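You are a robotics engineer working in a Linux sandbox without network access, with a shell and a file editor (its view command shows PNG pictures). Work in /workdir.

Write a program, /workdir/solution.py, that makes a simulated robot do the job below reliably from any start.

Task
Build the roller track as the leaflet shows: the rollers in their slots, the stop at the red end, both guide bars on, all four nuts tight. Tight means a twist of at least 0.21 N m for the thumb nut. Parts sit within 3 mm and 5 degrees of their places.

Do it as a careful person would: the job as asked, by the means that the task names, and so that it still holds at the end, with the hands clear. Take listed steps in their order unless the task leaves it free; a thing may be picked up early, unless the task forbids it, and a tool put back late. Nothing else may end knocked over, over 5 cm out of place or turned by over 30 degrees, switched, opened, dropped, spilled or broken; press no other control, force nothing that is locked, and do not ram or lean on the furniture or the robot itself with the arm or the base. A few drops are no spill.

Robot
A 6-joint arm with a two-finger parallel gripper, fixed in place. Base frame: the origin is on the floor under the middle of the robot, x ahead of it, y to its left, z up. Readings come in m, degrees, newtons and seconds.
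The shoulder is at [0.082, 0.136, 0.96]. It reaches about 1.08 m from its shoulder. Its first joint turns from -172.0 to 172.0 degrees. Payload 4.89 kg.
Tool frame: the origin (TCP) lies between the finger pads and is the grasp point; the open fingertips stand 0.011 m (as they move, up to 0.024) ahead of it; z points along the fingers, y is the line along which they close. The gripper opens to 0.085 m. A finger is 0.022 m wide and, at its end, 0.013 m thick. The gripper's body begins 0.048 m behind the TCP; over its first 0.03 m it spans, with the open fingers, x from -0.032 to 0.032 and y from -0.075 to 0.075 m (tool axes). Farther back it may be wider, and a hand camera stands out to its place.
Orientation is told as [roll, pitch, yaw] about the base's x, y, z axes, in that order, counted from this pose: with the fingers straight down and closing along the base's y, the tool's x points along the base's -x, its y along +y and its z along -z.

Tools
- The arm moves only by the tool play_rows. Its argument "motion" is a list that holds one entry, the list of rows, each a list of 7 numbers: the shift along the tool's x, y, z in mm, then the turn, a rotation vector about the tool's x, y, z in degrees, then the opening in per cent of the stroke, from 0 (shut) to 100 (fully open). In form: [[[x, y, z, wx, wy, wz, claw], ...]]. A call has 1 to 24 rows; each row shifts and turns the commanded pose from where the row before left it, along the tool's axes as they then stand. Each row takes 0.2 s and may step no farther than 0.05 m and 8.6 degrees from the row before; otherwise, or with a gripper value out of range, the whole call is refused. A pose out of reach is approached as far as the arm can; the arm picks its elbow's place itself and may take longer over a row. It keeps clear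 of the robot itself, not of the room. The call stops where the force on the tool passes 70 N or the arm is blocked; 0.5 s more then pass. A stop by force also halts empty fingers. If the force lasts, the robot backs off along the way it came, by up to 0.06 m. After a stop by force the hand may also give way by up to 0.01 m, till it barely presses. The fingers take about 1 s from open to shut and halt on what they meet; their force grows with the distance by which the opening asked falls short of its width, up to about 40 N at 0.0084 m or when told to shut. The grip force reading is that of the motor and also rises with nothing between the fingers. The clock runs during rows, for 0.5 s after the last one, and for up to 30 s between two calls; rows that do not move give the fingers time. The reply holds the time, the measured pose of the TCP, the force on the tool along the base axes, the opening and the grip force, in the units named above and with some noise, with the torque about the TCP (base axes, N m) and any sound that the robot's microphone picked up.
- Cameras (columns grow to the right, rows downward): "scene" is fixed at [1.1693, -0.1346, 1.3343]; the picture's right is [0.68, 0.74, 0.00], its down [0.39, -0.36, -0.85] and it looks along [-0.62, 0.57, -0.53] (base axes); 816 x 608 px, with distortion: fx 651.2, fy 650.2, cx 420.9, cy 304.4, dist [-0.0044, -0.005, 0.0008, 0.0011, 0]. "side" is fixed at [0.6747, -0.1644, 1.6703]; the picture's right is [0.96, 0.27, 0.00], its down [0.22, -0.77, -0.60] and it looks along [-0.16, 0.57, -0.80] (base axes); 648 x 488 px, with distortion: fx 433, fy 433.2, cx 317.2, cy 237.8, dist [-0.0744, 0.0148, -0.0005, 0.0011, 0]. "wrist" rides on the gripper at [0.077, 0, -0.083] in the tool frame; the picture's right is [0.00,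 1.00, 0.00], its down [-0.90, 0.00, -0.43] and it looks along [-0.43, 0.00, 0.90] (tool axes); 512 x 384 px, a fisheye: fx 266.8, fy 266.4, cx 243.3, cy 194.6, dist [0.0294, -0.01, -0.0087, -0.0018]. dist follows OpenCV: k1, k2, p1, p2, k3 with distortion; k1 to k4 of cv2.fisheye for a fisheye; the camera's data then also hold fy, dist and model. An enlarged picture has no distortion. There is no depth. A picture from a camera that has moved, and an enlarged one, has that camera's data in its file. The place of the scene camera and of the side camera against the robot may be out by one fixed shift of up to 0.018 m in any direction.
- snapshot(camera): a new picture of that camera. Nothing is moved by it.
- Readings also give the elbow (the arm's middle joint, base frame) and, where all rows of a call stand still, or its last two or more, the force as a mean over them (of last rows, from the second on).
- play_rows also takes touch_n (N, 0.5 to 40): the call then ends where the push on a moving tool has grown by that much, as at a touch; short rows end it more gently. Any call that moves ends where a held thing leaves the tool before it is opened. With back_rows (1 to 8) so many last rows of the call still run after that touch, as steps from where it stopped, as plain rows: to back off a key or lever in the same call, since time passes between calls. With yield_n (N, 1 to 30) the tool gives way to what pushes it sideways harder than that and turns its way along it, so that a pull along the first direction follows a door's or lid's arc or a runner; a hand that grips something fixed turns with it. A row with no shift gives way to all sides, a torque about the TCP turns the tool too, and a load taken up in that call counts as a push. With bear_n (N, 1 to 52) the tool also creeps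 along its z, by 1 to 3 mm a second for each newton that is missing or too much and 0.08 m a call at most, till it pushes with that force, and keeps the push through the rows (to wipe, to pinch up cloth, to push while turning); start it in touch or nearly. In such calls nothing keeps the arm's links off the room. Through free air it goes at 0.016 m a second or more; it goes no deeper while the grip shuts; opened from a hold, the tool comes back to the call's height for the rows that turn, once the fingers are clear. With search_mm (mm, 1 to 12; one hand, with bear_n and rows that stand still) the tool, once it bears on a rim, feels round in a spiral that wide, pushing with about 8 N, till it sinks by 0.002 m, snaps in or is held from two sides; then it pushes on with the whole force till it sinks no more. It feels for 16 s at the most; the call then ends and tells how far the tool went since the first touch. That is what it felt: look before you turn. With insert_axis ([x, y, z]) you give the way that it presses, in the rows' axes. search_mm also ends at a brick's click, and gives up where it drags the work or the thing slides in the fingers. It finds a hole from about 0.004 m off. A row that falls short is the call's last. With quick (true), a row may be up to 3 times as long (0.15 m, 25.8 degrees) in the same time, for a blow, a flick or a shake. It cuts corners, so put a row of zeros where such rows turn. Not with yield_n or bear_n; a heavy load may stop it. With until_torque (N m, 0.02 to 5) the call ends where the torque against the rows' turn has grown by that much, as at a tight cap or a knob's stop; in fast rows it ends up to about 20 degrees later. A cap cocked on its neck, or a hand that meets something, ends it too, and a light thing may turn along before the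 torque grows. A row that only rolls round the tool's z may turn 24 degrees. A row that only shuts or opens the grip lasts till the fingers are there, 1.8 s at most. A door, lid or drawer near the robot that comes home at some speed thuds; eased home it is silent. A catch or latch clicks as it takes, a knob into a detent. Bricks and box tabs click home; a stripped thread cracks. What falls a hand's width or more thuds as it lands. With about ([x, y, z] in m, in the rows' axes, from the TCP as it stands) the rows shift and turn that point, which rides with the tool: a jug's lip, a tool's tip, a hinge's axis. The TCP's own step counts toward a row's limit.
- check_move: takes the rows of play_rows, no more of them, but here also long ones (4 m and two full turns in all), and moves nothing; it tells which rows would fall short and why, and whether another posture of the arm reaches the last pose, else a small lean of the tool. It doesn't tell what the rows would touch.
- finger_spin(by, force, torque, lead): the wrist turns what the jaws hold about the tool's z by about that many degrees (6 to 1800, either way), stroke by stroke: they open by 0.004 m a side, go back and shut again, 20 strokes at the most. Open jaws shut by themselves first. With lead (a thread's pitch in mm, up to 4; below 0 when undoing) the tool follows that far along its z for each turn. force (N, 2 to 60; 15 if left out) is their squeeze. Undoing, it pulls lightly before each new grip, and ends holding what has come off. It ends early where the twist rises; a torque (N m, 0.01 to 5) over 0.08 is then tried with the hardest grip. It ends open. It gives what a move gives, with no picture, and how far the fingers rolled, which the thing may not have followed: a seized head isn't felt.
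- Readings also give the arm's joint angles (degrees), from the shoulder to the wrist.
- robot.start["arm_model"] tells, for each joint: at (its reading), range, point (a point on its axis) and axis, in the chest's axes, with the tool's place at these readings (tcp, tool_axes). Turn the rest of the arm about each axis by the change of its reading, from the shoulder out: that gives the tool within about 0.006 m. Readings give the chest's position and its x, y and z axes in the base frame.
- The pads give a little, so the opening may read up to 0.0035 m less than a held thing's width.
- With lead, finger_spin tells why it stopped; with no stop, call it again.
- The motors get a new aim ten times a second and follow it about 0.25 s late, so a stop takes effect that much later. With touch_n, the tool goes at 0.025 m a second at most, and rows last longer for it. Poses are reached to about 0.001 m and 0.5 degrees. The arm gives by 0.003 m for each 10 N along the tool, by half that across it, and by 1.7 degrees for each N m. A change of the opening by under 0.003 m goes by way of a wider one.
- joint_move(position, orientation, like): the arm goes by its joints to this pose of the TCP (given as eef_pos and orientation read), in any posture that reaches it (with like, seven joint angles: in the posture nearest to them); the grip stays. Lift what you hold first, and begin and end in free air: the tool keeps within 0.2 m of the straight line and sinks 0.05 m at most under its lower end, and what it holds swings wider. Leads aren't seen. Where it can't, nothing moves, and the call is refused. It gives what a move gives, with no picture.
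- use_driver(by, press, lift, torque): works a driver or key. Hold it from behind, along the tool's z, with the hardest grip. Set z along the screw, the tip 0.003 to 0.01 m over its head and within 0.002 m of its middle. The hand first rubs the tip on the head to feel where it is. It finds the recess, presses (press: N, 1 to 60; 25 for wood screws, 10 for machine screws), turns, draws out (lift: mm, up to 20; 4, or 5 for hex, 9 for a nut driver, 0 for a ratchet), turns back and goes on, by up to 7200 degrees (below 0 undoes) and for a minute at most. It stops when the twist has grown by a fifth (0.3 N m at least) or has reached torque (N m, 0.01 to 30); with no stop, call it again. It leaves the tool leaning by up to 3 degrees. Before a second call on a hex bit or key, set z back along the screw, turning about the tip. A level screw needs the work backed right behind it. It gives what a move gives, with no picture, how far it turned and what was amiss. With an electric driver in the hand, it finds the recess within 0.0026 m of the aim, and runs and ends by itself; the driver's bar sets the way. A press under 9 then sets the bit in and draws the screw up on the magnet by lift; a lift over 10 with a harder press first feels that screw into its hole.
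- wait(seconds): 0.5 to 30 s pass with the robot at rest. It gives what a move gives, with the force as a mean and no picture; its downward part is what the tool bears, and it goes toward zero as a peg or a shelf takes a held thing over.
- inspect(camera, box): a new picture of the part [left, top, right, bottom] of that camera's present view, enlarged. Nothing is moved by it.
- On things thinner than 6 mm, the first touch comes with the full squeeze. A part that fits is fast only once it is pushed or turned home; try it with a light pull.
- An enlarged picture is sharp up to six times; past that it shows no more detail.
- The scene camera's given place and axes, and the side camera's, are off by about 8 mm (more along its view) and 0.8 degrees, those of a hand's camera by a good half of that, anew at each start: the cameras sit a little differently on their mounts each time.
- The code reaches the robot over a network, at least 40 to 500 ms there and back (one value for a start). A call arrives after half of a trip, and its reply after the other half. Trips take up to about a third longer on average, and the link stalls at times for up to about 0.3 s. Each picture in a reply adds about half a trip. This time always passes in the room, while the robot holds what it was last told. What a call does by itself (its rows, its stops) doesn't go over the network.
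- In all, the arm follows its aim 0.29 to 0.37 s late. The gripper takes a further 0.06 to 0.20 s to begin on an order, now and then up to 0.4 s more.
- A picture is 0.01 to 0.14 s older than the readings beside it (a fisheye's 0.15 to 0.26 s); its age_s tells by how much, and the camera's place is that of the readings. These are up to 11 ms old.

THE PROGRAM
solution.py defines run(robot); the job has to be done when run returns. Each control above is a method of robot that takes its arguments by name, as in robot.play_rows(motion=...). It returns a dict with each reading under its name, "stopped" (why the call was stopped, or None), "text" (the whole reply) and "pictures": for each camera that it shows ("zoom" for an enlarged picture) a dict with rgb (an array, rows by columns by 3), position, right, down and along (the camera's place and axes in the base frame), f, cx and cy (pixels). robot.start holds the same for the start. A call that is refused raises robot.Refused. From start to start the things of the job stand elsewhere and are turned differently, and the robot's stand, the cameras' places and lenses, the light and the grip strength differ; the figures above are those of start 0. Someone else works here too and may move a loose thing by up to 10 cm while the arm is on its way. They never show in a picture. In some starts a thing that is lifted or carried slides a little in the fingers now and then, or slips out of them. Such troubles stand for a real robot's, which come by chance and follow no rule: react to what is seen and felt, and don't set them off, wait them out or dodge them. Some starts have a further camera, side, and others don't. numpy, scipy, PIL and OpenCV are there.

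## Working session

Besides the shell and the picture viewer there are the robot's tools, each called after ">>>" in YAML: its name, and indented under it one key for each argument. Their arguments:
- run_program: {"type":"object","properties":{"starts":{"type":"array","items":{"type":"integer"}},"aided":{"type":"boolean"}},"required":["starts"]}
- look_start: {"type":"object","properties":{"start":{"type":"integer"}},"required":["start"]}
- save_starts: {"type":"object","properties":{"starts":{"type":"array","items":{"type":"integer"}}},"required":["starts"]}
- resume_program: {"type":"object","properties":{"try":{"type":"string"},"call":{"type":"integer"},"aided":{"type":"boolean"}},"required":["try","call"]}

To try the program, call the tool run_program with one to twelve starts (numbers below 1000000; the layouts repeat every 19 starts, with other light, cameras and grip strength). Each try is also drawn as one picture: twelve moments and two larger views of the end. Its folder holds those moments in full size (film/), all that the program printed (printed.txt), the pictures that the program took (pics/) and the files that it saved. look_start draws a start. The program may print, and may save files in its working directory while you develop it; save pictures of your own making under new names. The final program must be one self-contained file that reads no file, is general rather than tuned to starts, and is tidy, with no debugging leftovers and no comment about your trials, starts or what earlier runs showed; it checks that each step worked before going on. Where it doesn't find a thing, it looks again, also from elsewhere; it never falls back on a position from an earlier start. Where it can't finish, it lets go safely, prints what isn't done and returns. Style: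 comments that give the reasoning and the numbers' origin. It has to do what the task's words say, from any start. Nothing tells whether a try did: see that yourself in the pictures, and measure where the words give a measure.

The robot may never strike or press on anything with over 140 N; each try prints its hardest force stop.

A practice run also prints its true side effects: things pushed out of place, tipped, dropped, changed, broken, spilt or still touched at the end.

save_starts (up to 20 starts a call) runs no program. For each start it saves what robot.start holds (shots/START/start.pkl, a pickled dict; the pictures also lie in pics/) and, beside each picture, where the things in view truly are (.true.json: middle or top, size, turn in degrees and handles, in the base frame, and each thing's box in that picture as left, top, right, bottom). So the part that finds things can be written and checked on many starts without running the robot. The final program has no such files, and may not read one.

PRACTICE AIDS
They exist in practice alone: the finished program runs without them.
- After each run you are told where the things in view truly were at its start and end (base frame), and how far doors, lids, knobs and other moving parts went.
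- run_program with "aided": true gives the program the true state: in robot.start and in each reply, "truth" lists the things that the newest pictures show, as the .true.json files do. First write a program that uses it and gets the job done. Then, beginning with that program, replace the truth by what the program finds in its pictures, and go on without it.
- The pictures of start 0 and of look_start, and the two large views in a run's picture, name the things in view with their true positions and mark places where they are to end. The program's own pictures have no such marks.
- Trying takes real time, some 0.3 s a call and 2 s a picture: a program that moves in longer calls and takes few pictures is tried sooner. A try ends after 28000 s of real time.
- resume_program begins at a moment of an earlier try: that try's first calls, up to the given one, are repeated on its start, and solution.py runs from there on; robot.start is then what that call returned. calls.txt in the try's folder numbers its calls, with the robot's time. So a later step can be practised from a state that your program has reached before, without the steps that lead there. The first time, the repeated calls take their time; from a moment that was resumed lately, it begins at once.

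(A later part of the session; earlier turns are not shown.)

```bash
cd /workdir && cat src/30_frame.py src/40_room.py
```

```text
# ---------------------------------------------------------------------------- the frame

def frame_boxes():
    """The rails' teeth and the cross pieces, each as (x from, x to, y from, y to, height)."""
    mouth = 6 * MM  # half a slot's width at the top of its chamfers
    starts = [-RAIL_HALF_LENGTH, *(SLOT_X + mouth)]
    ends = [*(SLOT_X - mouth), RAIL_HALF_LENGTH]
    teeth = [(x0, x1, y - RAIL_HALF_WIDTH, y + RAIL_HALF_WIDTH, RAIL_TOP)
             for y in (-RAIL_Y, RAIL_Y) for x0, x1 in zip(starts, ends)]
    return teeth, [(x - half, x + half, -RAIL_INNER, RAIL_INNER, top) for x, half, top in CROSS_PIECES]


def frame_edges(view, frame):
    """Points on the frame's outline against the bench in this view, and their outward normals.

    A side that faces away from the camera ends in its top edge, any other at the bench.
    """
    teeth, crosses = frame_boxes()
    edges = [([x, y, top], [0, side, 0]) for x0, x1, y0, y1, top in teeth
             for y, side in ((y0, -1), (y1, 1)) for x in np.linspace(x0, x1, 6)[1:-1]
             if abs(y) > RAIL_Y or not any(c0 < x < c1 for c0, c1, *_ in crosses)]
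    edges += [([x, y, top], [side, 0, 0]) for x0, x1, y0, y1, top in crosses
              for x, side in ((x0, -1), (x1, 1)) for y in np.linspace(y0, y1, 26)[2:-2]]
    points, normals = np.array(edges, float).swapaxes(0, 1)
    points[:, 2] *= np.sum((points - frame.local(view.camera.p)) * normals, axis=1) > 0
    seen = view.sees(frame(points), 8)
    return points[seen], normals[seen]


def edge_contrast(view, frame, places, gap):
    """For places near the frame's, how many edge points are lighter gap mm outside than inside."""
    points, normals = frame_edges(view, frame)
    if len(points) < 40:
        return np.zeros(len(places))
    green = view.rgb[..., 1]  # red is dark in it; yellow must be no lighter than the bench
    grey = np.log(np.minimum(green, np.percentile(green, 70)).astype(np.float32) + 10)
    outer, inner = (sample(grey, view.project([place(points + side * gap * MM * normals)
                                               for place in places])) for side in (1, -1))
    return np.tanh((outer - inner) / 0.3).sum(axis=1)


def align_frame(view, frame, gap, shifts, heights, yaws):
    """Of these shifts (mm) and turns of the frame, the one with most contrast, and that."""
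    places = [frame.nudged([x, y, z, 0, 0, yaw])
              for x, y, z, yaw in itertools.product(shifts, shifts, heights, yaws)]
    contrast = edge_contrast(view, frame, places, gap)
    return places[np.argmax(contrast)], contrast.max()


def spot_frame(view):
    """The frame as it appears in one picture from above, or None.

    Any red strip may be its cross piece; the right one has the frame's edges running from it.
    The height is left free: it takes up the camera's error along its view.
    """
    x, _, top = CROSS_PIECES[-1]
    steps = np.arange(-3, 4)
    found = []
    for strip in strips(view, "red", BENCH_HEIGHT + top, 2 * RAIL_INNER, 24 * MM):
        for side in (-90, 90):
            R = turn(UP, heading(strip.R[:, 0]) + side)
            guess = Pose([*strip.p[:2], BENCH_HEIGHT] - x * R[:, 0], R)
            found.append(align_frame(view, guess, 8, 7 * steps, (-10, 0, 10), 2 * steps))
    frame, contrast = max(found, key=lambda entry: entry[1], default=(None, 0.0))
    if contrast < 120:  # of about 250 edge points
        return None
    for gap in (5, 3):
        frame, _ = align_frame(view, frame, gap, gap * steps / 2, gap * steps[1:-1], gap * steps / 8)
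    return frame


def crisp_edges(view, frame):
    """The frame's top edges that hide the shade at their foot: points, directions, normals."""
    points, normals = frame_edges(view, frame)
    crisp = np.sum(unit(points - frame.local(view.camera.p)) * normals, axis=1) > 0.22
    return points[crisp], np.cross(UP, normals[crisp]), normals[crisp]


def finger_edges():
    """The same for the outline of the wide open pads, in the tool's axes."""
    inner, tip, half = 41.9, 9.2, 9.5  # mm, as the rounded pads show in calibrated pictures
    edges = []
    for side in (-1, 1):
        edges += [([half, side * y, tip], [0, 1, 0], [0, 0, 1]) for y in inner + np.arange(2.0, 5.1)]
        edges += [([x, side * inner, tip], [1, 0, 0], [0, -side, 0]) for x in np.arange(-6, 7, 2.0)]
        edges += [([-half, side * inner, z], [0, 0, 1], [0, -side, 0]) for z in tip - np.arange(5, 32, 3.0)]
    points, along, normals = np.array(edges).swapaxes(0, 1)
    return points * MM, along, normals


def match_edges(view, body, edges, reach):
    """For points on the edges of a dark body, the nearby step from dark to light.

    Gives the points in the body's axes, the pixels found and the edges' normals there.
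    """
    points, along, normals = edges
    pixels = view.project(body(points))
    across = unit(view.project(body(points + along * MM)) - pixels)[:, ::-1] * [1, -1]
    outward = view.project(body(points + normals * MM)) - pixels
    across *= np.sign(np.sum(across * outward, axis=1))[:, None]
    span = max(3, int(reach * view.focal[0] / np.linalg.norm(view.camera.p - body.p)))
    steps = np.arange(-span, span + 1)
    green = cv2.GaussianBlur(view.rgb[..., 1].astype(np.float32), (0, 0), 1.0)  # red is dark here
    lines = pixels[:, None] + across[:, None] * steps[:, None]
    profile = sample(green, lines)
    slope = np.gradient(profile, axis=1)
    peak = np.argmax(slope[:, 1:-1] * np.exp(-(steps[1:-1] / span) ** 2), axis=1) + 1
    rows = np.arange(len(points))
    before, top, after = (slope[rows, peak + k] for k in (-1, 0, 1))
    offset = steps[peak] + 0.5 * (after - before) / np.maximum(2 * top - before - after, 1e-3)
    good = (top > 0.07 * profile[rows, peak]) & (top > 3) & (top >= np.maximum(before, after))
    good &= view.inside(lines[:, 0]) & view.inside(lines[:, -1])
    return points[good], (pixels + across * offset[:, None])[good], across[good]


def calibrate(views, apparent, bench):
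    """Fits the frame's place and the wrist camera's mounting error to the edges in the views.

    apparent is the frame as it shows with the hand turned as in the first view; views turned
    against that set the camera's error apart from the frame's place, and the near fingers set
    its shift apart from its tilt. Gives the frame, the camera's true pose within its stated
    one, and the share of the frame's edge points that agree to 0.4 mm.
    """
    def unpack(x):
        return frame.nudged([x[0], x[1], 0, 0, 0, x[2]]), ORIGIN.nudged(x[3:9])

    def misses(x, matches):
        place, mount = unpack(x)
        found = []
        for view, body, points, pixels, normals in matches:
            points = (body or place)(points)
            miss = np.sum((view.project(points, view.stated @ mount) - pixels) * normals, axis=1)
            distance = np.linalg.norm(points - view.stated.p, axis=1)
            found.append((miss + x[9]) / view.focal[0] * distance / MM)  # blur fattens dark things
        return np.concatenate(found)

    # A first guess: the sideways error of the camera that fits all the views at once.
    first = views[0].tool.R
    errors = box(np.arange(-21, 22, 1.5) * MM, np.arange(-21, 22, 1.5) * MM, (apparent.p[2] - bench,))
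    contrast = sum(edge_contrast(view, apparent, [apparent.shifted((first - view.tool.R) @ error)
                                                  for error in errors], 3) for view in views)
    shift = first @ errors[np.argmax(contrast)]
    frame = apparent.shifted(shift)
    x = np.array([0, 0, 0, *shift @ views[0].stated.R / MM, 0, 0, 0, 0])
    # The mounting is good to about 5 mm and half a degree, which holds it where views don't.
    spread = np.array([99, 99, 99, 5, 5, 5, 0.5, 0.5, 0.5, 0.3])
    for reach in (5, 3, 3, 2, 1.5):
        place, mount = unpack(x)
        for view in views:
            view.camera = view.stated @ mount
        edges = [crisp_edges(view, place) for view in views]
        matches = [(view, None, *match_edges(view, place, crisp, reach * MM)) for view, crisp in zip(views, edges)]
        fingers = [(view, view.tool, *match_edges(view, view.tool, finger_edges(), reach * MM))
                   for view in views if reach < 5]
        for scale in (reach / 2, reach / 8):
            x = least_squares(lambda x: np.concatenate([soften(misses(x, matches + fingers), scale),
                                                        0.2 * x / spread]), x, max_nfev=30).x
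    return *unpack(x), np.sum(np.abs(misses(x, matches)) < 0.4) / sum(len(points) for points, *_ in edges)
# ---------------------------------------------------------------------------- what is in the way

LEAFLET_SIZE, LEAFLET_LEAN = np.array([0.42, 0.297]), 26.0  # an A3 sheet on a stand


def grid(xs, ys, z, spacing):
    """Points all over a level rectangle."""
    lines = [np.linspace(low, high, 2 + int((high - low) / spacing)) for low, high in (xs, ys)]
    return box(*lines, (z,))


def on_sheet(sheet, eye, rays):
    """How far inside the leaflet's rim these rays from the eye meet its plane."""
    eye, rays = sheet.local(eye), rays @ sheet.R
    met = eye[:2] - rays[:, :2] * eye[2] / np.minimum(rays[:, 2:], -0.01)
    return np.min(LEAFLET_SIZE / 2 - np.abs(met), axis=1)


def find_leaflet(views, frame):
    """The pose of the sheet that best covers the paper in the views, or None where none does."""
    def sheet(x):
        foot = frame.nudged([x[0], x[1], 0, 0, 0, x[2]]).nudged([0, 0, 0, 90 - LEAFLET_LEAN, 0, 0])
        return foot.nudged([0, LEAFLET_SIZE[1] / 2 / MM, 0, 0, 0, 0])

    def covered(x, blur):
        depth = np.concatenate([on_sheet(sheet(x), view.camera.p, ray) for view, ray in zip(views, rays)])
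        return 0.5 + 0.5 * np.tanh(depth / blur)

    rays, paper = [], []
    for view in views:
        mask = ndimage.binary_opening(view.colours["paper"], iterations=2)
        pixels = np.argwhere(~view.hidden[::4, ::4])[:, ::-1] * 4
        rays.append(view.rays(pixels))
        paper.append(ndimage.binary_fill_holes(widened(mask, 1))[pixels[:, 1], pixels[:, 0]])
    paper, x = np.concatenate(paper), [0.0, 300.0, 0.0]  # it is sought behind the frame
    for blur in (60 * MM, 20 * MM, 6 * MM):
        x = least_squares(lambda x: covered(x, blur) - paper, x).x
    inside = covered(x, MM) > 0.5
    return sheet(x) if inside.sum() > 200 and paper[inside].mean() > 0.4 else None


def find_bench_end(view, frame):
    """Where along the frame the bench's colour gives way to the wall's, beyond the plain end."""
    xs = np.arange(-0.8, -0.4, 2 * MM)
    points = frame(box(xs, np.arange(-0.1, 0.35, 5 * MM), (0,)).reshape(len(xs), -1, 3))
    colour = np.log(sample(view.balanced, view.project(points)) + 6)
    hue, seen = colour[..., 2] - colour[..., 0], view.sees(points)
    steps = np.abs(hue[:-4] - hue[4:]) > 0.04
    both = seen[:-4] & seen[4:]
    across = np.sum(steps & both, axis=1) / np.maximum(both.sum(axis=1), 30)
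    return xs[2 + np.argmax(across)]  # only the bench's end runs right across


def top_of(kind, pose):
    """Points all over the top of the box round a part."""
    corners = pose(box(*np.outer(kind.half, (-1, 1))))
    flat = Pose(pose.p, turn(UP, heading(pose.R[:, 0])))
    high = flat.local(corners).max(axis=0)
    return flat(grid((-high[0], high[0]), (-high[1], high[1]), high[2], 4 * MM))


def clearance(points, opening):
    """The gap between the hand and points in the tool's axes; negative where they are inside.

    Each block of the hand reaches back without end, which covers its way in as well.
    """
    inner, tip = opening / 2 / MM, tip_reach(opening) / MM
    blocks = np.array([(-11, 11, inner, inner + 13, tip),  # x from, x to, y from, y to, z to
                       (-19, 19, 0, inner + 38, tip - 32),  # the fingers' links, found by touch
                       (-19, 19, 0, 72, -36),  # their knuckles
                       (-41, 41, 0, 45, -45),  # the palm
                       (-62, 0, 0, 28, -62),  # the plug at the side
                       (0, 108, 0, 20, -66)]) * MM  # the camera
    x, y, z = points[:, :1], np.abs(points[:, 1:2]), points[:, 2:]
    gaps = [blocks[:, 0] - x, x - blocks[:, 1], blocks[:, 2] - y, y - blocks[:, 3], z - blocks[:, 4]]
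    return np.max(gaps, axis=0).min(initial=1.0)


@dataclass
class Grasp:
    tool: Pose
    opening: float
    cost: float


def grasps(kind, part, bench):
    """The ways to grip a part, the plainest first."""
    found = []
    width = 2 * kind.half[1]
    yaws = range(0, 360, 15) if kind is NUT else (0, 180)
    pitches = [pitch for pitch in range(-15, 51, 5) if abs(pitch) <= kind.pitch]  # below 0 the camera dips
    rolls = [roll for roll in range(-24, 25, 8) if abs(roll) <= kind.roll]
    # The camera stands on the tool's +x side, and there it has to see an end, or a bar's hole.
    shifts = [(side * grip, rank * (2 + side)) for rank, grip in enumerate(kind.grips)
              for side in ((-1,) if kind is BAR or grip == 0 else (-1, 1))]
    for yaw, pitch, roll, (shift, rank), gap in itertools.product(yaws, pitches, rolls, shifts, (6, 3)):
        R = part.R @ turn(UP, yaw) @ FINGERS_DOWN @ turn((0, 1, 0), pitch) @ turn((1, 0, 0), roll)
        opening = width + 2 * gap * MM + (kind is STOP) * kind.half[2] * np.sin(np.radians(abs(roll)))
        # The tool's axis passes through the middle of what the pads hold: a roller's axle.
        pivot = 0.0 if kind is ROLLER else (kind.half[2] + kind.tips) / 2
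        along = part.R @ turn(UP, yaw)[:, 0] * shift
        tips = part([0, 0, pivot]) + along + (pivot - kind.tips) / np.cos(np.radians(pitch)) * R[:, 2]
        lowest = tips[2] - abs(R[2, 0]) * FINGER_HALF_WIDTH - abs(R[2, 1]) * (opening / 2 + FINGER_THICKNESS)
        short = max(0.0, bench + 2.5 * MM - lowest) / -R[2, 2]
        if short < (3.5 * MM if kind is ROLLER else 12 * MM):
            cost = rank + abs(pitch) / 6 + abs(roll) / 3 + (6 - gap) / 2 + short / MM / 2
            found.append(Grasp(Pose(tips - (tip_reach(opening) + short) * R[:, 2], R), opening, cost))
    return sorted(found, key=lambda grasp: grasp.cost)
```

```bash
cd /workdir && cat src/50_bench.py src/55_pick.py
```

```text
# ---------------------------------------------------------------------------- knowing the bench

CARRY_HEIGHT = 0.15  # of the TCP over the bench: a held part clears the nuts on their studs
LANE = np.array([[-0.3, -0.1], [0.45, 0.09]])  # over the frame, clear of the leaflet and the wall
# Place along the frame, height, yaw and lean: both ends from near by with the hand turned both
# ways give the frame's direction; the high and the leaned views give the camera's tilt.
CALIBRATION_VIEWS = [(0, 0.34, 0, 0), (0, 0.34, -90, -15), (-0.12, 0.18, -90, 0), (0.1, 0.18, -90, 0),
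                     (0.1, 0.24, 0, -15), (-0.1, 0.24, 0, -15),
                     (-0.1, 0.18, 90, 0), (0.12, 0.18, 90, 0), (0, 0.34, 90, -15)]
# The spots that a survey looks at, and the hand's yaw there.
STATIONS = [(0.40, 0.0, -45), (0.30, 0.28, -15), (0.0, 0.2, 0), (-0.30, 0.28, 25), (-0.40, 0.0, 45), (0, -0.02, 0)]


def log(*words):  # DEV
    with open("log.txt", "a") as file:  # DEV
        print(*[np.round(w, 2) if isinstance(w, (float, np.ndarray)) else w for w in words], file=file)  # DEV


def show(pose):  # DEV
    return "None" if pose is None else f"{np.round(pose.p / MM, 1).tolist()} {np.round(Rotation.from_matrix(pose.R).as_euler('xyz', degrees=True), 1).tolist()}".replace(",", "")  # DEV


@dataclass
class Load:
    kind: Kind
    held: Pose  # its pose in the tool's axes


class Explorer:
    """Moves the hand about the bench, and finds the frame, the parts and what is in the way."""

    def __init__(self, robot):
        self.robot, self.arm = robot, Arm(robot)
        self.frame = self.leaflet = self.bench_end = None
        self.views = []  # those of the last survey
        self.loose = {}  # for each kind, the rough poses of the parts not yet built in
        self.built = []  # (kind, place)
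        self.bumps = np.zeros((0, 3))  # where the fingers met something that was not seen
        self.load = None  # what is in the hand

    def place(self, x, y, z, yaw):
        return Pose(self.frame([x, y, z]), self.frame.R @ turn(UP, yaw))

    def aloft(self, pose):
        """The pose backed off along the fingers to the carrying height."""
        rise = max(0.0, self.frame.p[2] + CARRY_HEIGHT - pose.p[2])
        return self.arm.within_reach(pose.shifted(pose.R[:, 2] * rise / pose.R[2, 2]))

    def into_lane(self, pose):
        """The way from a pose to the lane."""
        x, y, z = self.frame.local(pose.p)
        way = [np.clip([x, y], *LANE)]
        if self.load is not None and self.load.kind is NUT:  # it could fall between the rollers
            beyond = np.sign(x) * max(abs(way[0][0]), RAIL_HALF_LENGTH + 25 * MM)
            way = [(way[0][0], 0.125)] if y > 0 else [(beyond, y), (beyond, 0.125)]
        return [self.arm.within_reach(Pose(self.frame([*spot, z]), pose.R)) for spot in way]

    def travel(self, target):
        """Goes up, along the lane, where alone the hand turns, and down to the target."""
        start, end = self.aloft(self.arm.pose), self.aloft(target)
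        turned = Rotation.from_matrix(start.R.T @ end.R).magnitude()
        nearby = np.linalg.norm(end.p - start.p) < 0.09 and turned < 0.3
        way = [] if nearby else self.into_lane(start) + self.into_lane(end)[::-1]
        self.arm.move(start, *way, end, target)

    def viewpoint(self, point, height, yaw, slant):
        """Whence the camera sees a point in the frame's axes; yaw 0 looks across the frame."""
        pose = self.arm.vantage(self.frame(point), height, heading(self.frame.R[:, 1]) + yaw, slant)
        return self.arm.within_reach(pose)

    def look_at(self, point, height, yaw, slant):
        self.travel(self.viewpoint(point, height, yaw, slant))
        return self.arm.picture()

    def search_frame(self):
        """Looks where the scene camera shows red and yellow, then all round."""
        arm = self.arm
        picture = self.robot.start["pictures"]["scene"]
        scene = View(picture, np.median(picture["rgb"], axis=(0, 1)) / np.median(picture["rgb"]))
        points = scene.at_height(np.argwhere(scene.colours["red"] | scene.colours["yellow"])[:, ::-1],
                                 BENCH_HEIGHT) - arm.shoulder
        points = points[np.linalg.norm(points, axis=1) < 1.0]
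        hint = heading(np.median(points, axis=0) if len(points) else arm.pose.p)
        for aside in (0, 25, -25, 50, -50, 75, -75):
            spot = np.array([*arm.shoulder[:2], BENCH_HEIGHT]) + 0.55 * level(hint + aside)
            pose = arm.vantage(spot, 0.42, hint + aside, slant=12)
            arm.move(arm.pose.raised(max(0.0, pose.p[2] - arm.pose.p[2])), pose)
            self.frame = spot_frame(arm.picture())
            if self.frame is not None:
                view = self.look_at([0, 0, 0], 0.34, 0, 10)
                self.frame = spot_frame(view)
            if self.frame is not None:
                bays = self.frame(box((-0.11, -0.06, 0.06, 0.11), (-0.04, 0.04), (0,)))
                tint = np.median(sample(view.rgb, view.project(bays)[None])[0], axis=0)
                arm.tint = tint / tint[1]
                return
        raise Failure("the track's frame was not found")

    def feel_bench_height(self):
        """Touches the red cross piece, which the frame holds at a known height."""
        x, _, top = CROSS_PIECES[-1]
        self.arm.grip(0.0)
        above = Pose(self.frame([x, 0, top + 0.05]), tool_axes(heading(self.frame.R[:, 1])))
        self.travel(above)
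        if not self.arm.feel(above.raised(-0.06), 3):
            raise Failure("the frame is not where it was seen")
        return self.arm.pose.p[2] - tip_reach(0.0) - top

    def find_frame(self):
        arm = self.arm
        for _ in range(3):
            self.search_frame()
            across, views = heading(self.frame.R[:, 1]), []
            for x, height, yaw, lean in CALIBRATION_VIEWS:
                arm.move(arm.vantage(self.frame([x, 0, 0]), height, across + yaw, 0, lean))
                self.robot.wait(seconds=0.5)  # the last joint creeps after a turn
                views.append(arm.close_up(arm.pose([0, 0, 0.5]), 170))
            bench = self.feel_bench_height()
            self.frame, arm.mount, agreement = calibrate(views, self.frame, bench)
            arm.grip(FULL_OPENING)
            log("frame", show(self.frame), "mount", show(arm.mount), agreement)  # DEV
            import pickle  # DEV
            pickle.dump((self.frame.p, self.frame.R, arm.mount.p, arm.mount.R, arm.tint, arm.lens.p, arm.lens.R), open("state.pkl", "wb"))  # DEV
            if agreement > 0.45:
                return
            arm.mount = ORIGIN
        raise Failure("the frame could not be measured")

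    def sightings(self, view, kind, closely=False):
        """The loose parts of a kind in a view: not drawn ones, built-in ones or the frame's own."""
        def taken_for(pose, place):  # a higher thing shows on the same ray
            aside = np.abs(place.local(on_ray(view, pose, place.p[2]).p)[:2])
            parallel = kind is NUT or abs(pose.R[:, 0] @ place.R[:, 0]) > 0.99
            return parallel and np.all(aside < kind.half[:2] + [0, 2 * MM])

        fixed = [place for other, place in self.built if other is kind]
        if kind is STOP:
            fixed.append(self.place(SLOT_X[-1], 0, SLOT_FLOOR / 2, 90))
        found = sight(view, kind, self.frame.p[2] + (20 * MM if kind is ROLLER else kind.half[2]))
        if kind is NUT and closely:  # a nut that has fallen over shows no ring
            for nut in fallen_nuts(view, self.frame.p[2] + kind.half[2]):
                if not any(same_part(kind, nut, other) for other in found):
                    found.append(nut)
        found = [pose for pose in found if not any(taken_for(pose, place) for place in fixed)
                 and np.linalg.norm(pose.p - self.arm.shoulder) < 1.2]
        if self.leaflet is None:
            return found
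        return [pose for pose in found
                if on_sheet(self.leaflet, view.camera.p, unit(pose.p - view.camera.p)[None]) < 0]

    def survey(self):
        """Looks over the whole bench for the loose parts and for what stands in the way."""
        self.arm.grip(FULL_OPENING)
        self.views = [self.look_at([x, y, 0], 0.36, yaw, 22) for x, y, yaw in STATIONS]
        self.leaflet = find_leaflet(self.views[1:4], self.frame)
        self.bench_end = find_bench_end(self.views[4], self.frame)
        self.bumps = np.zeros((0, 3))
        for kind in (ROLLER, STOP, BAR, NUT):
            found = [(np.linalg.norm(pose.p - view.camera.p), pose)
                     for view in self.views for pose in self.sightings(view, kind)]
            self.loose[kind] = []
            for _, pose in sorted(found, key=lambda entry: entry[0]):  # the nearest view is best
                if not any(same_part(kind, pose, other) for other in self.loose[kind]):
                    self.loose[kind].append(pose)
        log("survey", [len(v) for v in self.loose.values()], "end", self.bench_end, self.leaflet and show(self.frame.inverse() @ self.leaflet))  # DEV

    def close_search(self, kind):
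        """Goes over the bench from near by, the middle first, and gives what may be such a part."""
        spots = box(np.arange(-0.44, 0.7, 0.22), (-0.1, 0.12, 0.32), (0,))
        for spot in sorted(spots, key=lambda spot: np.linalg.norm(spot - [0.1, 0.1, 0])):
            obstacles = self.fixtures()
            for height, yaw in itertools.product((0.26, 0.36), (0, -60, 60)):
                pose = self.viewpoint(spot, height, yaw, 10)
                if self.arm.reaches(pose) and clearance(pose.local(obstacles), FULL_OPENING) > 25 * MM:
                    self.arm.grip(FULL_OPENING)
                    self.travel(pose)
                    seen = self.sightings(self.arm.picture(), kind, closely=True)
                    yield from (part for part in seen if np.linalg.norm(part.p - self.frame(spot)) < 0.2)
                    break

    def candidates(self, kind, place):
        """Where a part of this kind may lie: the known places, then what further looks show."""
        def rank(pose):  # what lies in the frame is in the way; the outer bar makes room
            x, y, _ = np.abs(self.frame.local(pose.p))
            if x < RAIL_HALF_LENGTH + 20 * MM and y < RAIL_Y + RAIL_HALF_WIDTH:
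                return -1.0
            return -y if kind is BAR else np.linalg.norm(pose.p - place.p)

        for look in range(3):
            if look:
                self.survey()
            while self.loose[kind]:
                yield self.loose[kind].pop(int(np.argmin([rank(pose) for pose in self.loose[kind]])))
            if look:
                yield from self.close_search(kind)

    def fixtures(self):
        """Points on top of the frame and what is built in, and on the wall and the leaflet."""
        teeth, crosses = frame_boxes()
        points = [self.frame(grid(face[:2], face[2:4], face[4], 4 * MM)) for face in teeth + crosses]
        points += [self.frame(box((-STUD_X, STUD_X), (-RAIL_Y, RAIL_Y), (STUD_TOP,))), self.bumps]
        points += [top_of(*entry) for entry in self.built]
        wall = grid((0, 0.4), (-0.3, 0.6), self.bench_end - 12 * MM, 10 * MM)  # it is 15 mm behind
        points.append(self.frame(wall[:, ::-1]))
        if self.leaflet is not None:
            points.append(self.leaflet(grid(*np.outer(LEAFLET_SIZE / 2, (-1, 1)), 0, 10 * MM)))
        return np.vstack(points)

    def obstacles(self, kind, part, view=None):
        """Points on top of all that stands round a part; with a view, also of the loose parts."""
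        points = [self.fixtures()]
        if view is not None:
            known = np.zeros(view.hidden.shape, np.uint8)
            for other, pose in [(kind, part), *self.built]:
                view.paint(known, pose(other.body * 1.05))
            for other in (ROLLER, STOP, BAR):
                mask = ndimage.binary_erosion(view.colours[other.colour]) & ~widened(known, 4)
                pixels = np.argwhere(mask[::3, ::3])[:, ::-1] * 3
                middle = part.p[2] if kind is other is ROLLER else self.frame.p[2] + other.half[2]
                points.append(view.at_height(pixels, middle) + other.half[2] * UP)
            points += [nut(NUT.body * [3, 3, 1]) for nut in self.sightings(view, NUT)
                       if not same_part(NUT, nut, on_ray(view, part, nut.p[2]))]
        points = np.vstack(points)
        return points[np.linalg.norm(points[:, :2] - part.p[:2], axis=1) < 0.25]

    def is_bare(self, points):
        """Whether the last survey showed nothing but the bench at these points."""
        shown = np.zeros(len(points), bool)
        for view in self.views:
            shown |= sample(view.colours["bare"] * 1.0, view.project(points)[None])[0] > 0.9
        return shown.all()
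# ---------------------------------------------------------------------------- picking up

class Picker(Explorer):
    """Picks up loose parts, and sets them down again."""

    def plan(self, kind, part, obstacles, roomy=1 * MM):
        """The plainest grasp that the arm reaches with room round the hand, or None."""
        best, least = None, np.inf
        for grasp in grasps(kind, part, self.frame.p[2]):
            if grasp.cost >= least:
                break
            if self.arm.reaches(grasp.tool) and self.arm.reaches(grasp.tool.nudged([0, 0, -55, 0, 0, 0])):
                gap = clearance(grasp.tool.local(obstacles), grasp.opening)
                turned = Rotation.from_matrix(self.arm.pose.R.T @ grasp.tool.R).magnitude()
                cost = grasp.cost + max(0.0, 5 - gap / MM) + 0.3 * turned
                cost += max(0.0, 2 - self.arm.posture(grasp.tool)[2] / 0.02)
                if gap > roomy and cost < least:
                    best, least = grasp, cost
        return best

    def locate(self, kind, rough):
        """Goes over a part; gives its kind as it lies, its pose and a picture, or None."""
        arm = self.arm
        for _ in range(3):
            grasp = self.plan(kind, rough, self.obstacles(kind, rough), roomy=-1.0)
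            if grasp is None:
                return None
            self.travel(self.aloft(grasp.tool))
            arm.grip(60 * MM)
            view = arm.picture()
            seen = self.sightings(view, kind, closely=True)
            found = min(seen, key=lambda pose: apart(kind, pose, rough), default=None)
            if found is None or apart(kind, found, rough) > 0.13:  # it may be 0.1 m from where it was
                return None
            if kind is BAR and same_part(kind, found, rough):  # one end is out of the picture
                found = found.shifted(found.local(rough.p)[0] * found.R[:, 0])
            rough, moved = found, apart(kind, found, rough) > 25 * MM
            if moved:
                continue
            # A second picture tells its height. There is most room over the frame, but from there
            # the rails hide what lies close beside them.
            beside = np.abs(self.frame.local(found.p)[:2]) - [RAIL_HALF_LENGTH, RAIL_Y + RAIL_HALF_WIDTH]
            side = np.sign(arm.pose.local(self.frame.p)[1]) * (-1 if 0 < beside.max() < 45 * MM else 1)
            arm.move(arm.within_reach(arm.pose.nudged([0, 70 * side, 0, 0, 0, 0])))
            lying, part = study(kind, [view, arm.picture()], found, self.frame.p[2])
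            log("locate", kind.name, lying is kind, show(self.frame.inverse() @ found), show(part and self.frame.inverse() @ part))  # DEV
            if part is None or any(np.linalg.norm(part.p - place.p) < 8 * MM for _, place in self.built):
                return None
            return lying, lying is BAR and slide_to_hole(view, part) or part, view
        return None

    def pick(self, kind, part, view):
        """Picks up a part, or makes room round it; says if the hand holds it."""
        arm, obstacles = self.arm, self.obstacles(kind, part, view)
        grasp = self.plan(kind, part, obstacles)
        if grasp is None:
            self.drag(kind, part, obstacles)
            return False
        # It may have been moved meanwhile, and a near picture is more exact.
        arm.grip(grasp.opening)
        self.travel(grasp.tool.nudged([0, 0, -55, 0, 0, 0]))
        near = measure(kind, [view, self.close_up(kind, part)], part, [3, 3, 0.5, 0.01, 0.5, 3])
        log("near", show(near and self.frame.inverse() @ near), "grasp", show(part.inverse() @ grasp.tool), grasp.opening / MM)  # DEV
        if near is None or apart(kind, near, part) > 6 * MM:
            return False
        tool = near @ part.inverse() @ grasp.tool
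        if self.take(kind, tool, grasp.opening):
            self.load = Load(kind, squared(kind, arm.pose.inverse() @ near))
            # A part weighs a few newtons; what resists far more is not loose, or has slipped out.
            if not arm.feel(arm.pose.nudged([0, 0, -6, 0, 0, 0]), 15):
                arm.back_off(50 * MM)
                log("lifted", show(self.load.held), arm.width / MM, arm.reply["finger_force"], arm.force)  # DEV
                return True
            log("STUCK", arm.reply["stopped"], arm.force)  # DEV
        self.load = None
        arm.grip(grasp.opening)
        arm.move(tool.nudged([0, 0, -55, 0, 0, 0]), stride=15 * MM)
        return False

    def fetch(self, kind, place):
        """Gets a part of this kind into the hand, the right way up."""
        for rough in self.candidates(kind, place):
            for _ in range(5):
                located = self.locate(kind, rough)
                if located is None:
                    break
                lying, rough, view = located
                if not self.pick(lying, rough, view):
                    continue
                self.loose[kind] = [pose for pose in self.loose[kind] if not same_part(kind, pose, rough)]
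                # Only on the bench is a nut sure to have stood level.
                if lying is kind and (kind is not NUT or rough.p[2] < self.frame.p[2] + kind.half[2] + MM):
                    return
                rough = self.set_down()
        raise Failure(f"no loose {kind.name} was found that could be picked up")

    def close_up(self, kind, part):
        return self.arm.close_up(part([0, 0, kind.half[2]]), 45) if kind is NUT else \
            self.arm.close_up(self.arm.pose([0.02, 0, 0.05]), 180)

    def take(self, kind, tool, opening):
        """Lowers the fingers round a part and shuts them; says if they hold it."""
        arm = self.arm
        arm.settle(tool.nudged([0, 0, -35, 0, 0, 0]), 0.6 * MM)
        touched = arm.feel(tool, 4)
        short = -tool.local(arm.pose.p)[2]
        log("take: miss", tool.local(arm.pose.p) / MM, arm.force, arm.reply["stopped"] and "touched")  # DEV
        if short > 3.5 * MM:
            sides = box((-5 * MM, 5 * MM), (-1, 1), (tip_reach(opening),))
            sides[:, 1] *= (opening + FINGER_THICKNESS) / 2
            self.bumps = np.vstack([self.bumps, arm.pose(sides)])
            return False
        arm.settle(tool.nudged([0, 0, -max(0.0, short / MM + 0.5) * touched, 0, 0, 0]), 0.6 * MM)
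        arm.grip(0.0)
        if not self.holds(kind):  # DEV
            log("empty", arm.width / MM)  # DEV
        return self.holds(kind)

    def holds(self, kind):
        """The pads give, so the opening reads up to 3.5 mm less than the part is wide."""
        return -5.5 * MM < self.arm.width - 2 * kind.half[1] < 2 * MM

    def release(self):
        self.arm.grip(2 * self.load.kind.half[1] + 6 * MM)
        self.load = None
        self.arm.back_off(60 * MM)

    def landing(self):
        """The nearest bare spot to set the load down: its pose there, and the tool's."""
        kind, held = self.load.kind, self.load.held
        # A part on its side is leaned past the point where it tips over, at 33 and 39 degrees.
        leans = {TIPPED[NUT]: [(0, -50), (0, 50)], TIPPED[BAR]: [(-48, 0), (48, 0)]}.get(kind, [(0, 0)])
        margin = np.outer(kind.half[:2] + [8 * MM, 24 * MM], (-1, 1))  # for the fingers
        footprint, fixtures = grid(*margin, 0, 6 * MM), self.fixtures()
        spots = self.frame(grid((-0.4, 0.4), (0.14, 0.3), 0, 15 * MM))
        for spot in sorted(spots, key=lambda spot: np.linalg.norm(spot - self.arm.pose.p)):
            for yaw, (roll, pitch) in itertools.product((0, 180, 90, 270), leans):
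                rest = Pose(spot, self.frame.R @ turn(UP, yaw))
                part = rest.nudged([0, 0, 0, roll, pitch, 0])
                body = cylinder(14 * MM, 9 * MM, 2) if kind is NUT else kind.body
                tool = part.raised(spot[2] - part(body)[:, 2].min()) @ held.inverse()
                if (tool.R[2, 0] > -0.3 and self.arm.reaches(tool) and self.is_bare(rest(footprint))
                        and clearance(tool.local(fixtures), 2 * kind.half[1] + 10 * MM) > 15 * MM):
                    return rest.raised(kind.half[2]), tool
        raise Failure(f"there is no room to set a {kind.name} down")

    def set_down(self):
        """Lays the load on the bench so that it comes to rest upright; gives where."""
        rest, tool = self.landing()
        log("SET DOWN", show(self.frame.inverse() @ rest), show(self.frame.inverse() @ tool))  # DEV
        self.travel(tool.raised(0.02))
        self.arm.feel(tool.raised(-0.01), 3)
        self.arm.move(self.arm.pose.raised(2 * MM))  # the lower finger sinks as it opens
        self.release()
        return rest

    def drag(self, kind, part, obstacles):
        """Slides a part that has no room for the fingers into the open, by pressing on its top."""
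        arm, top = self.arm, top_of(kind, part)
        ways = [level(heading(part.R[:, 1]) + angle) for angle in range(0, 360, 30 if kind is NUT else 180)]
        tall = obstacles[obstacles[:, 2] > top[:, 2].max() + 10 * MM]
        for distance, way in itertools.product(np.arange(10, 61, 5) * MM, ways):
            shift = way * (distance + 8 * MM)  # the pads give before the part follows
            gaps = np.abs(part.shifted(shift).local(tall)[:, :2]) - kind.half[:2]
            grasp = self.plan(kind, part.shifted(way * distance), obstacles, roomy=4 * MM)
            if grasp is None or gaps.max(axis=1).min(initial=1.0) < 5 * MM:
                continue
            # The shut fingers are narrowest along the tool's x.
            for aside, yaw in itertools.product((0, 4 * MM, 8 * MM), (0, 180)):
                tool = Pose([*part.p[:2], top[:, 2].max() + tip_reach(0.0)] + aside * way,
                            tool_axes(heading(way) + yaw))
                if arm.reaches(tool.raised(0.03)) and clearance(tool.local(obstacles), 0.0) > 2 * MM:
                    arm.grip(0.0)
                    self.travel(tool.raised(0.05))
                    arm.settle(tool.raised(0.035), 0.6 * MM)
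                    if arm.feel(tool.raised(-9 * MM), 3):
                        arm.play(arm.steps([arm.pose.shifted(shift)], 4 * MM), bear_n=8)
                    log("drag", shift @ self.frame.R / MM, (arm.pose.p - tool.p) @ self.frame.R / MM, arm.force, arm.reply["text"][:300])  # DEV
                    arm.move(arm.pose.raised(0.05), stride=15 * MM)
                    return
```

```bash
cd /workdir && cat src/60_job.py; cat dev/t34.py dev/t20.py dev/p_resume.py dev/p_flip.py dev/lg.sh build.sh; ls runs | tail -30
```

```text
# ---------------------------------------------------------------------------- the job

NUT_OPENING = 2 * NUT.half[1] + 10 * MM
NUT_TOP = BAR_TOP + 2 * NUT.half[2]  # when it is screwed down
# The twists (N m) to reach in successive strokes. The task asks for 0.21, and the reading's noise
# may add 0.1. The pads slip at about 0.4, and a stroke in which they do only tightens the nut more.
TWISTS = (0.45, 0.4, 0.35, 0.32)


class Job(Picker):
    """Builds the parts in, in the leaflet's order."""

    def tool_for(self, place):
        """The tool pose that puts the held part in its place, the way round that has most room."""
        kind, held = self.load.kind, self.load.held
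        obstacles = self.obstacles(kind, place)

        def cost(tool):
            gap = clearance(tool.local(obstacles), 2 * kind.half[1] + 6 * MM)
            turned = Rotation.from_matrix(self.arm.pose.R.T @ tool.R).magnitude()
            return turned * kind.half[0] / 0.05 - min(gap / MM, 3) + 99 * (not self.arm.reaches(tool))

        return min((place.nudged([0, 0, 0, 0, 0, yaw]) @ held.inverse()
                    for yaw in range(0, 360, 15 if kind is NUT else 180)), key=cost)

    def measure_load(self):
        """Measures the held part anew, since it may have slid."""
        kind, held = self.load.kind, self.load.held
        if not self.holds(kind):
            raise Mishap("it has left the fingers")
        view = self.close_up(kind, self.arm.pose @ held)
        part = measure(kind, [view], view.tool @ held, [4, 0.5, 2, 0.01 if kind is ROLLER else 0.5, 6, 0.5])
        log("in hand", show(part and view.tool.inverse() @ part), self.arm.width / MM)  # DEV
        if kind is NUT and (part is None or np.linalg.norm(view.tool.local(part.p) - held.p) > 1.6 * MM):
            raise Mishap("it has slid, and its ring does not tell which way")
        if part is not None:
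            self.load.held = view.tool.inverse() @ part

    def seat(self, place):
        """Lowers the held part into its place, and lets go."""
        arm, kind = self.arm, self.load.kind
        # It is measured where nothing of its own colour lies behind it.
        aside = -unit(place.p - self.frame.p) * [1, 1, 0] * (0.06 if kind in (STOP, BAR) else 0.0)
        above = 0.03 if kind is NUT else 0.06
        for miss in ((0, 0), (0, 0), (2.2, 0), (-2.2, 0)):
            self.travel(self.tool_for(place).shifted(aside + above * UP))
            self.measure_load()
            tool = self.tool_for(place.nudged([*miss, 0, 0, 0, 0]))
            arm.move(tool.raised(above), tool.raised(kind.entry), stride=15 * MM)
            arm.settle(tool.raised(kind.entry))
            arm.feel(tool.raised(-3 * MM), 5)
            log("seat", (arm.pose.p - tool.p) @ self.frame.R / MM, arm.force, np.array(arm.reply["ft_torque"]), arm.reply["stopped"] and "touched")  # DEV
            enough = tool.p[2] + (1.5 if kind is NUT else 4) * MM  # a rim would hold it 7 mm higher
            if kind is NUT and arm.pose.p[2] > enough:  # the bore has only 1 mm of play
                arm.search(3.5 * MM)
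                log("search", (arm.pose.p - tool.p) @ self.frame.R / MM, arm.force, arm.reply["stopped"])  # DEV
            if arm.pose.p[2] < enough:
                return self.release()
            arm.move(arm.pose.raised(kind.entry), stride=15 * MM)
        raise Mishap("it does not go into its place")

    def shows(self, view, kind, place):
        """Whether this view shows such a part in this place."""
        if kind is NUT:
            nut = slide_to_ring(view, place)
            log("shows nut", show(nut and place.inverse() @ nut))  # DEV
            return nut is not None and np.linalg.norm(nut.p - place.p) < 4 * MM
        cover = ndimage.binary_erosion(view.cover(place(kind.body)), iterations=2) & ~view.hidden
        filled = ndimage.binary_fill_holes(view.colours[kind.colour])[cover]
        log("shows", kind.name, len(filled), float(filled.mean()))  # DEV
        return len(filled) > 100 and filled.mean() > 0.75

    def sits(self, kind, place):
        """Whether the part just let go lies properly."""
        view = self.close_up(kind, place)
        if kind is not ROLLER:
            return self.shows(view, kind, place)
        # An end that rests on a rail tilts a roller by 4 degrees and lifts it by 6 mm.
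        roller, _ = fit_part(kind, [view], place, [3, 3, 6, 0.01, 4, 3])
        log("sits roller", show(roller and place.inverse() @ roller))  # DEV
        return (roller is not None and np.all(np.abs(place.local(roller.p)) < [6 * MM, 3 * MM, 6 * MM])
                and np.linalg.norm(swing(roller.R[:, 0], place.R[:, 0])) < 3)

    def over_stud(self, place, tips, yaw):
        """The tool upright round a nut, its tips at this height; yaw 0 shuts along the frame."""
        x, y, _ = self.frame.local(place.p)
        point = self.frame([x, y, tips + tip_reach(2 * NUT.half[1])])
        tools = [Pose(point, tool_axes(heading(self.frame.R[:, 1]) + yaw + half)) for half in (0, 180)]
        return min(tools, key=lambda tool: abs(self.arm.posture(tool)[1]))

    def come_down(self, tool):
        """Lowers the open fingers round the nut on a stud."""
        self.arm.grip(NUT_OPENING)
        self.travel(tool.raised(0.03))
        self.arm.feel(tool, 4)
        if self.arm.pose.p[2] - tool.p[2] > 3 * MM:
            raise Mishap("the fingers do not go round it")
        self.arm.settle(tool)

    def run_down(self, place):
        """Spins a nut down until it meets the bar; that takes six turns."""
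        arm = self.arm
        near_stop = self.frame.local(place.p)[0] > 0  # there the fingers sweep over the stop
        tool = self.over_stud(place, (STOP_TOP if near_stop else BAR_TOP + 5 * MM) + 1.7 * MM, 0)
        self.come_down(tool)
        for _ in range(8):  # in stages, since the tool drifts
            stopped = arm.spin(450)
            log("spin", (arm.pose.p - tool.p) @ self.frame.R / MM, split(arm.pose.R)[0], arm.reply["fingers rolled"], stopped, self.true_nut(place))  # DEV
            if stopped:
                break
            arm.settle(Pose(tool.p, tool_axes(split(arm.pose.R)[0])))
        arm.grip(NUT_OPENING)
        arm.back_off(30 * MM)

    def true_nut(self, place):  # DEV
        return [(t["centre"][2], t["yaw"]) for t in self.arm.reply.get("truth", []) if t["name"] == "thumb nut" and np.linalg.norm(t["centre"] - place.p) < 0.03]  # DEV

    def turn_tight(self, place):
        """Turns a nut on with a deep, hard grip; says if the twist was reached.

        The fingers keep to the quarter turn in which they clear the stop.
        """
        arm, tight = self.arm, False
        tool = self.over_stud(place, BAR_TOP + 3 * MM, 45 * np.sign(self.frame.local(place.p)[1]) + 30)
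        self.come_down(tool)
        for twist in TWISTS:
            arm.settle(tool)
            arm.grip(0.0)
            if not self.holds(NUT):
                raise Mishap("it is not on its stud")
            tight = arm.turn_until(48, twist)
            log("turn", twist, tight, wrap(split(tool.R)[0] - split(arm.pose.R)[0]), arm.reply["finger_force"], self.true_nut(place))  # DEV
            arm.play([[0, 0, 0, 0, 0, 2]] * 6)  # the hand springs back a little at the stop
            arm.grip(NUT_OPENING)
            if tight:
                break
        arm.back_off(30 * MM)
        return tight

    def nut_top(self, place):
        """How high the top of a nut is, by touch."""
        tool = self.over_stud(place, NUT_TOP, 0)
        self.arm.grip(0.0)
        self.travel(tool.raised(0.02))
        self.arm.feel(tool.raised(-3 * MM), 3)
        top = self.frame.local(self.arm.pose.p)[2] - tip_reach(0.0)
        self.arm.back_off(30 * MM)
        log("nut top", top / MM, self.true_nut(place))  # DEV
        return top

    def tighten(self, place):
        """A nut is tight only if it also lies on the bar: a jammed one resists just as well."""
        log("START", self.true_nut(place))  # DEV
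        for _ in range(3):
            self.run_down(place)
            if self.turn_tight(place) and abs(self.nut_top(place) - NUT_TOP) < 1 * MM:
                return
        raise Failure("a thumb nut does not go tight")

    def empty_hand(self):
        arm = self.arm
        arm.play([np.zeros(6)] * 3)
        if self.load is not None and arm.width > 5 * MM:
            kind = self.load.kind
            self.loose.get(kind, []).append(self.set_down())
        self.load = None
        arm.grip(max(arm.width + 6 * MM, arm.claw / 100 * FULL_OPENING))
        arm.move(self.aloft(arm.pose), stride=15 * MM)

    def build_in(self, kind, place):
        set_on = place.raised(THREAD_START - BAR_TOP) if kind is NUT else place
        seated = False
        for attempt in range(8):
            try:
                if attempt:
                    self.empty_hand()
                    self.survey()  # wherever the part is now, it has to be found again
                if not (seated and kind is NUT and self.nut_top(place) > NUT_TOP - 2 * MM):
                    seated = False
                    self.fetch(kind, place)
                    self.seat(set_on)
                    seated = True
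                    if not self.sits(kind, set_on):
                        raise Mishap("it does not sit in its place")
                if kind is NUT:
                    self.tighten(place)
                log("BUILT", kind.name, self.arm.reply["time_s"])  # DEV
                return self.built.append((kind, place))
            except Mishap as mishap:
                log("MISHAP", str(mishap)[:50], show(self.frame.inverse() @ self.arm.pose), self.arm.width / MM, self.arm.reply["time_s"])  # DEV
                print(f"Beginning again with a {kind.name}: {mishap}")
        raise Failure(f"a {kind.name} could not be built in")

    def look_over(self):
        """Looks at all that is built in, and strikes off what is no longer in its place."""
        self.arm.grip(FULL_OPENING)
        views = [self.look_at([x, 0, BAR_TOP], 0.24, 0, 14) for x in (-0.135, 0, 0.135)]
        self.built = [(kind, place) for kind, place in self.built if self.shows(
            min(views, key=lambda view: np.linalg.norm(view.camera.p - place.p)), kind, place)]

    def steps(self):
        """The parts and their places, in the leaflet's order."""
        # Each four rollers go in from the middle outward, so none is carried over the others.
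        axle = SLOT_FLOOR + 4 * MM
        steps = [(ROLLER, self.place(x, 0, axle, 90)) for x in (*SLOT_X[3::-1], *SLOT_X[4:8])]
        steps += [(STOP, self.place(SLOT_X[8], 0, STOP_TOP - STOP.half[2], 90))]
        steps += [(BAR, self.place(0, y, BAR_TOP - BAR.half[2], 0)) for y in (-RAIL_Y, RAIL_Y)]
        return steps + [(NUT, self.place(x, y, NUT_TOP - NUT.half[2], 0))
                        for x in (STUD_X, -STUD_X) for y in (RAIL_Y, -RAIL_Y)]

    def build(self):
        self.find_frame()
        self.survey()
        steps = self.steps()
        for _ in range(3):  # the rollers and the stop are looked over before the bars lock them in
            for step in steps[:9]:
                if step not in self.built:
                    self.build_in(*step)
            self.look_over()
            if len(self.built) == 9:
                break
        else:
            raise Failure("the parts do not stay in their slots")
        for step in steps[9:]:
            self.build_in(*step)
        self.look_over()
        if len(self.built) < len(steps):
            raise Failure("the last look does not show every part in its place")

    def give_up(self, reason):
        missing = [kind.name for kind in [ROLLER] * 8 + [STOP] + [BAR] * 2 + [NUT] * 4]
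        for kind, _ in self.built:
            missing.remove(kind.name)
        print(f"Not finished: {reason}. Still to be built in: {', '.join(missing)}.")
        log("FAILED", reason)  # DEV
        if self.frame is not None:
            with suppress(Failure, Mishap, self.robot.Refused):
                self.empty_hand()


def run(robot):
    job = Job(robot)
    try:
        job.build()
    except (Failure, Mishap, robot.Refused) as reason:
        job.give_up(reason)
from t20 import *
import solution as S,time
S.log=lambda *a:print(*a)
f,m,t,lens=state('030_start4')
ims=[]
for run,pat in [('029_start4','05[68]_wrist'),('030_start4','*_wrist')]:
  V=load(run,pat,0.06)
  for v in V:
    t0=time.time();F=fallen_nuts(v,f.p[2]+0.009);im=bgr(v);im[v.colours['black']]//=3
    print(v.name,'%.1fs'%(time.time()-t0),[(np.round(f.local(n.p)[:2]*1e3).astype(int).tolist(),int(np.argmax(match_nut(v,n.p)[0])),int(match_nut(v,n.p)[0].max()),int(match_nut(v,n.p)[0][0])) for n in F])
    if F: dots(im,v.project([n.p for n in F]),r=2)
    ims.append(im)
cv2.imwrite('../view/a.png',mont(ims,4,0.7))
V=load('030_start4','*_wrist',0.06);N={v.name[:3]:v for v in V}
for a,b in (('093','096'),('093','101'),('096','101')):
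    print(show(f.inverse()@study_nut([N[a],N[b]],Pose(f([.27,.177,.009]),np.eye(3)),f.p[2])))
V=load('029_start4','05[68]_wrist',0.06);print(show(f.inverse()@study_nut(V,Pose(f([.139,.189,.009]),np.eye(3)),f.p[2])))
from off import *
import pickle,sys
def state(run):
    s=pickle.load(open(f'/workdir/runs/{run}/state.pkl','rb'));return Pose(*s[:2]),Pose(*s[2:4]),s[4],Pose(*s[5:7])
def load(run,pat,opening=0.085):
    f,m,t,lens=state(run);V=views(run,pat)
    for v in V: v.camera=v.stated@m;v.tint=np.float32(t);v.tool=v.stated@lens.inverse();v.opening=opening
    return V
def bgr(v,k=1.3): return np.clip(v.rgb[...,::-1]*k,0,255).astype(np.uint8)
def dots(im,px,col=(0,255,0),r=1):
    for p in px: cv2.circle(im,(int(np.clip(p[0],-99,999)+.5),int(np.clip(p[1],-99,999)+.5)),r,col,-1)
    return im
if __name__=='__main__':
    run=sys.argv[1];f,m,t,lens=state(run);Z=load(run,'*zoom');ims=[]
    for v in Z[:6]:
        im=dots(bgr(v),v.project(f(frame_edges(v,f)[0])),(0,0,255));ims.append(dots(im,match_edges(v,f,1.5*MM)[1]))
    ims+=[bgr(v) for v in Z[6:8]]
    cv2.imwrite('../view/a.png',mont(ims,4,0.85))
def resumed(robot, run, count, claw=100.0):
    import pickle
    s = pickle.load(open(f"/workdir/runs/{run}/state.pkl", "rb"))
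    first = pickle.load(open(f"/workdir/shots/{int(run.split('start')[1]) % 19}/start.pkl", "rb"))
    class Wrapped:
        start = first
        def __getattr__(self, name): return getattr(robot, name)
    job = Job(Wrapped())
    arm = job.arm
    arm._note(robot.start); arm.claw = claw
    job.frame, arm.mount, arm.tint, arm.lens = Pose(*s[:2]), Pose(*s[2:4]), s[4], Pose(*s[5:7])
    arm.rim = View(robot.snapshot(camera="wrist")["pictures"]["wrist"])
    job.bench_end = -0.54
    places = job.steps()
    job.built = places[:count]
    job.places = places
    pickle.dump(s, open("state.pkl", "wb"))
    return job


def true_near(job, name, point, radius=0.05):
    reply = job.robot.snapshot(camera="wrist")
    return [(np.round(job.frame.local(t["centre"]) / MM).tolist(), t["yaw"], t["tilt"]) for t in reply.get("truth", [])
            if t["name"] == name and np.linalg.norm(np.array(t["centre"]) - point) < radius]
def nut_truth(job):
    return [(np.round(job.frame.local(t["centre"]) / MM).tolist(), t["yaw"], t["tilt"]) for t in job.robot.snapshot(camera="scene").get("truth", []) if t["name"] == "thumb nut"]


def photo(job, p, yaws=(0,)):
    job.arm.grip(60 * MM)
    for yaw in yaws:
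        job.look_at(p, 0.22, yaw, 18)
        job.arm.close_up(job.frame(p), 45)


def run(robot):
    job = resumed(robot, "029_start4", 0); arm = job.arm
    rough = Pose([0.732, 0.411, 0.749], np.eye(3))
    p = job.frame.local(rough.p); yaw = heading(job.frame.R[:, 0])
    photo(job, p)
    for turn_no in range(2):
        centre = job.frame([*p[:2], 9 * MM if turn_no == 0 else 13.5 * MM])
        R = tool_axes(yaw) @ turn((0, 1, 0), -25 if turn_no == 0 else 0)
        tool = Pose(centre + 2 * MM * UP - 19 * MM * R[:, 2], R)
        arm.grip(42 * MM); job.travel(tool.nudged([0, 0, -55, 0, 0, 0]))
        log("take", job.take(NUT, tool, 42 * MM), arm.width / MM)
        arm.back_off(50 * MM)
        arm.close_up(arm.pose([0, 0, 0.019]), 60)
        R = tool_axes(yaw) @ turn((0, 1, 0), 50)
        tool = Pose(job.frame([*p[:2], 0.018]) - 19 * MM * R[:, 2], R)
        arm.move(tool.raised(0.05)); arm.move(tool.raised(0.01))
        arm.feel(tool.raised(-0.012), 3); log("down", job.frame.local(arm.pose.p) / MM)
        arm.grip(36 * MM); arm.back_off(60 * MM)
        truth = nut_truth(job); log(truth)
        p = np.array(min(truth, key=lambda t: np.linalg.norm(np.array(t[0]) * MM - p))[0]) * MM
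        photo(job, p, (0, 90, -90) if turn_no == 0 else (0,))
#!/bin/bash
# digest of the logs: only what is unusual
for d in "$@"; do python3 - $d <<'P'
import sys,re
L=open(sys.argv[1]+'/log.txt').read().split('\n');n=1;out=[];past=[];ff=0
def nums(s): return [float(x) for x in re.findall(r'-?\d+\.?\d*(?:e[-+]\d+)?',s)]
lift=None;trials=0
for l in L:
    w=l.split(' ')[0];v=nums(l);add=lambda t=l:out.append(f'#{n} '+t)
    if w=='BUILT': n+=1
    elif w=='START': y0=v[1] if v else None;turns=[]
    elif w=='turn': turns.append('%d'%v[1]);ff=v[2]
    elif w=='nut':
        past.append('%.1f/%s/%s'%(v[0],'+'.join(turns),'%d'%((y0-v[2])%360) if y0 is not None and len(v)>2 else '?'))
    elif w=='sits':
        if 'None' in l or abs(v[2])>3.8 or abs(v[4])>2.2 or abs(v[0])>3.5: add()
    elif w=='shows':
        if 'None' in l or ('nut' not in l and v[-1]<.88) or ('nut' in l and max(map(abs,v[:2]))>2): add()
    elif w=='lifted': lift=v
    elif w=='in':
        if 'None' in l or abs(v[0]-lift[0])>2 or abs(v[2]-lift[2])>2.8 or abs(v[4]-lift[4])>2.5: add(l+' was '+str(lift[:5]))
    elif w in('seat','search'):
        if abs(v[2])>2 or w=='search': add(w+' '+str(v[:3]))
    elif w=='take:':
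        if 'touched' in l: add('take '+str(v[:3]))
    elif l.startswith('  trial'): trials+=1
    elif w in('locate','near'):
        if 'None' in l or 'False' in l or (trials>1 and w=='locate' and 0): add(l+f' t{trials}')
        trials=0
    elif w=='frame': out.append('agree %.2f'%v[-1])
    elif w=='survey': add(l[:20])
    elif w in('drag','empty'): add(l[:50])
    elif w.isupper(): add()
print('==',sys.argv[1],'built',n-1,'top/turns/past',*past,'grip',ff)
print(' | '.join(re.sub(r' +',' ',o).replace(',','')[:150] for o in out[:50]))
P
done
#!/bin/bash
# usage: build.sh [final] [probe.py]  -> solution.py
cd /workdir
python3 - "$@" <<'P'
import glob,sys
args=sys.argv[1:];final='final' in args;args=[a for a in args if a!='final']
parts=[open(f).read().strip('\n') for f in sorted(glob.glob('src/*.py'))+args]
s='\n\n\n'.join(parts)+'\n'
if final:
    s=''.join(l for l in s.splitlines(True) if not l.rstrip().endswith('# DEV'))
    while '\n\n\n\n' in s: s=s.replace('\n\n\n\n','\n\n\n')
open('solution.py','w').write(s)
P
python3 -m py_compile solution.py
019_start3
020_start1
020_start10
020_start3
020_start5
020_start6
020_start7
020_start8
020_start9
021_start5
022_start5
023_start5
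024_start5
025_start11
025_start2
026_start0
026_start12
026_start13
026_start14
026_start16
026_start17
027_start1
027_start15
027_start18
027_start3
027_start6
027_start9
028_start6
029_start4
030_start4
```

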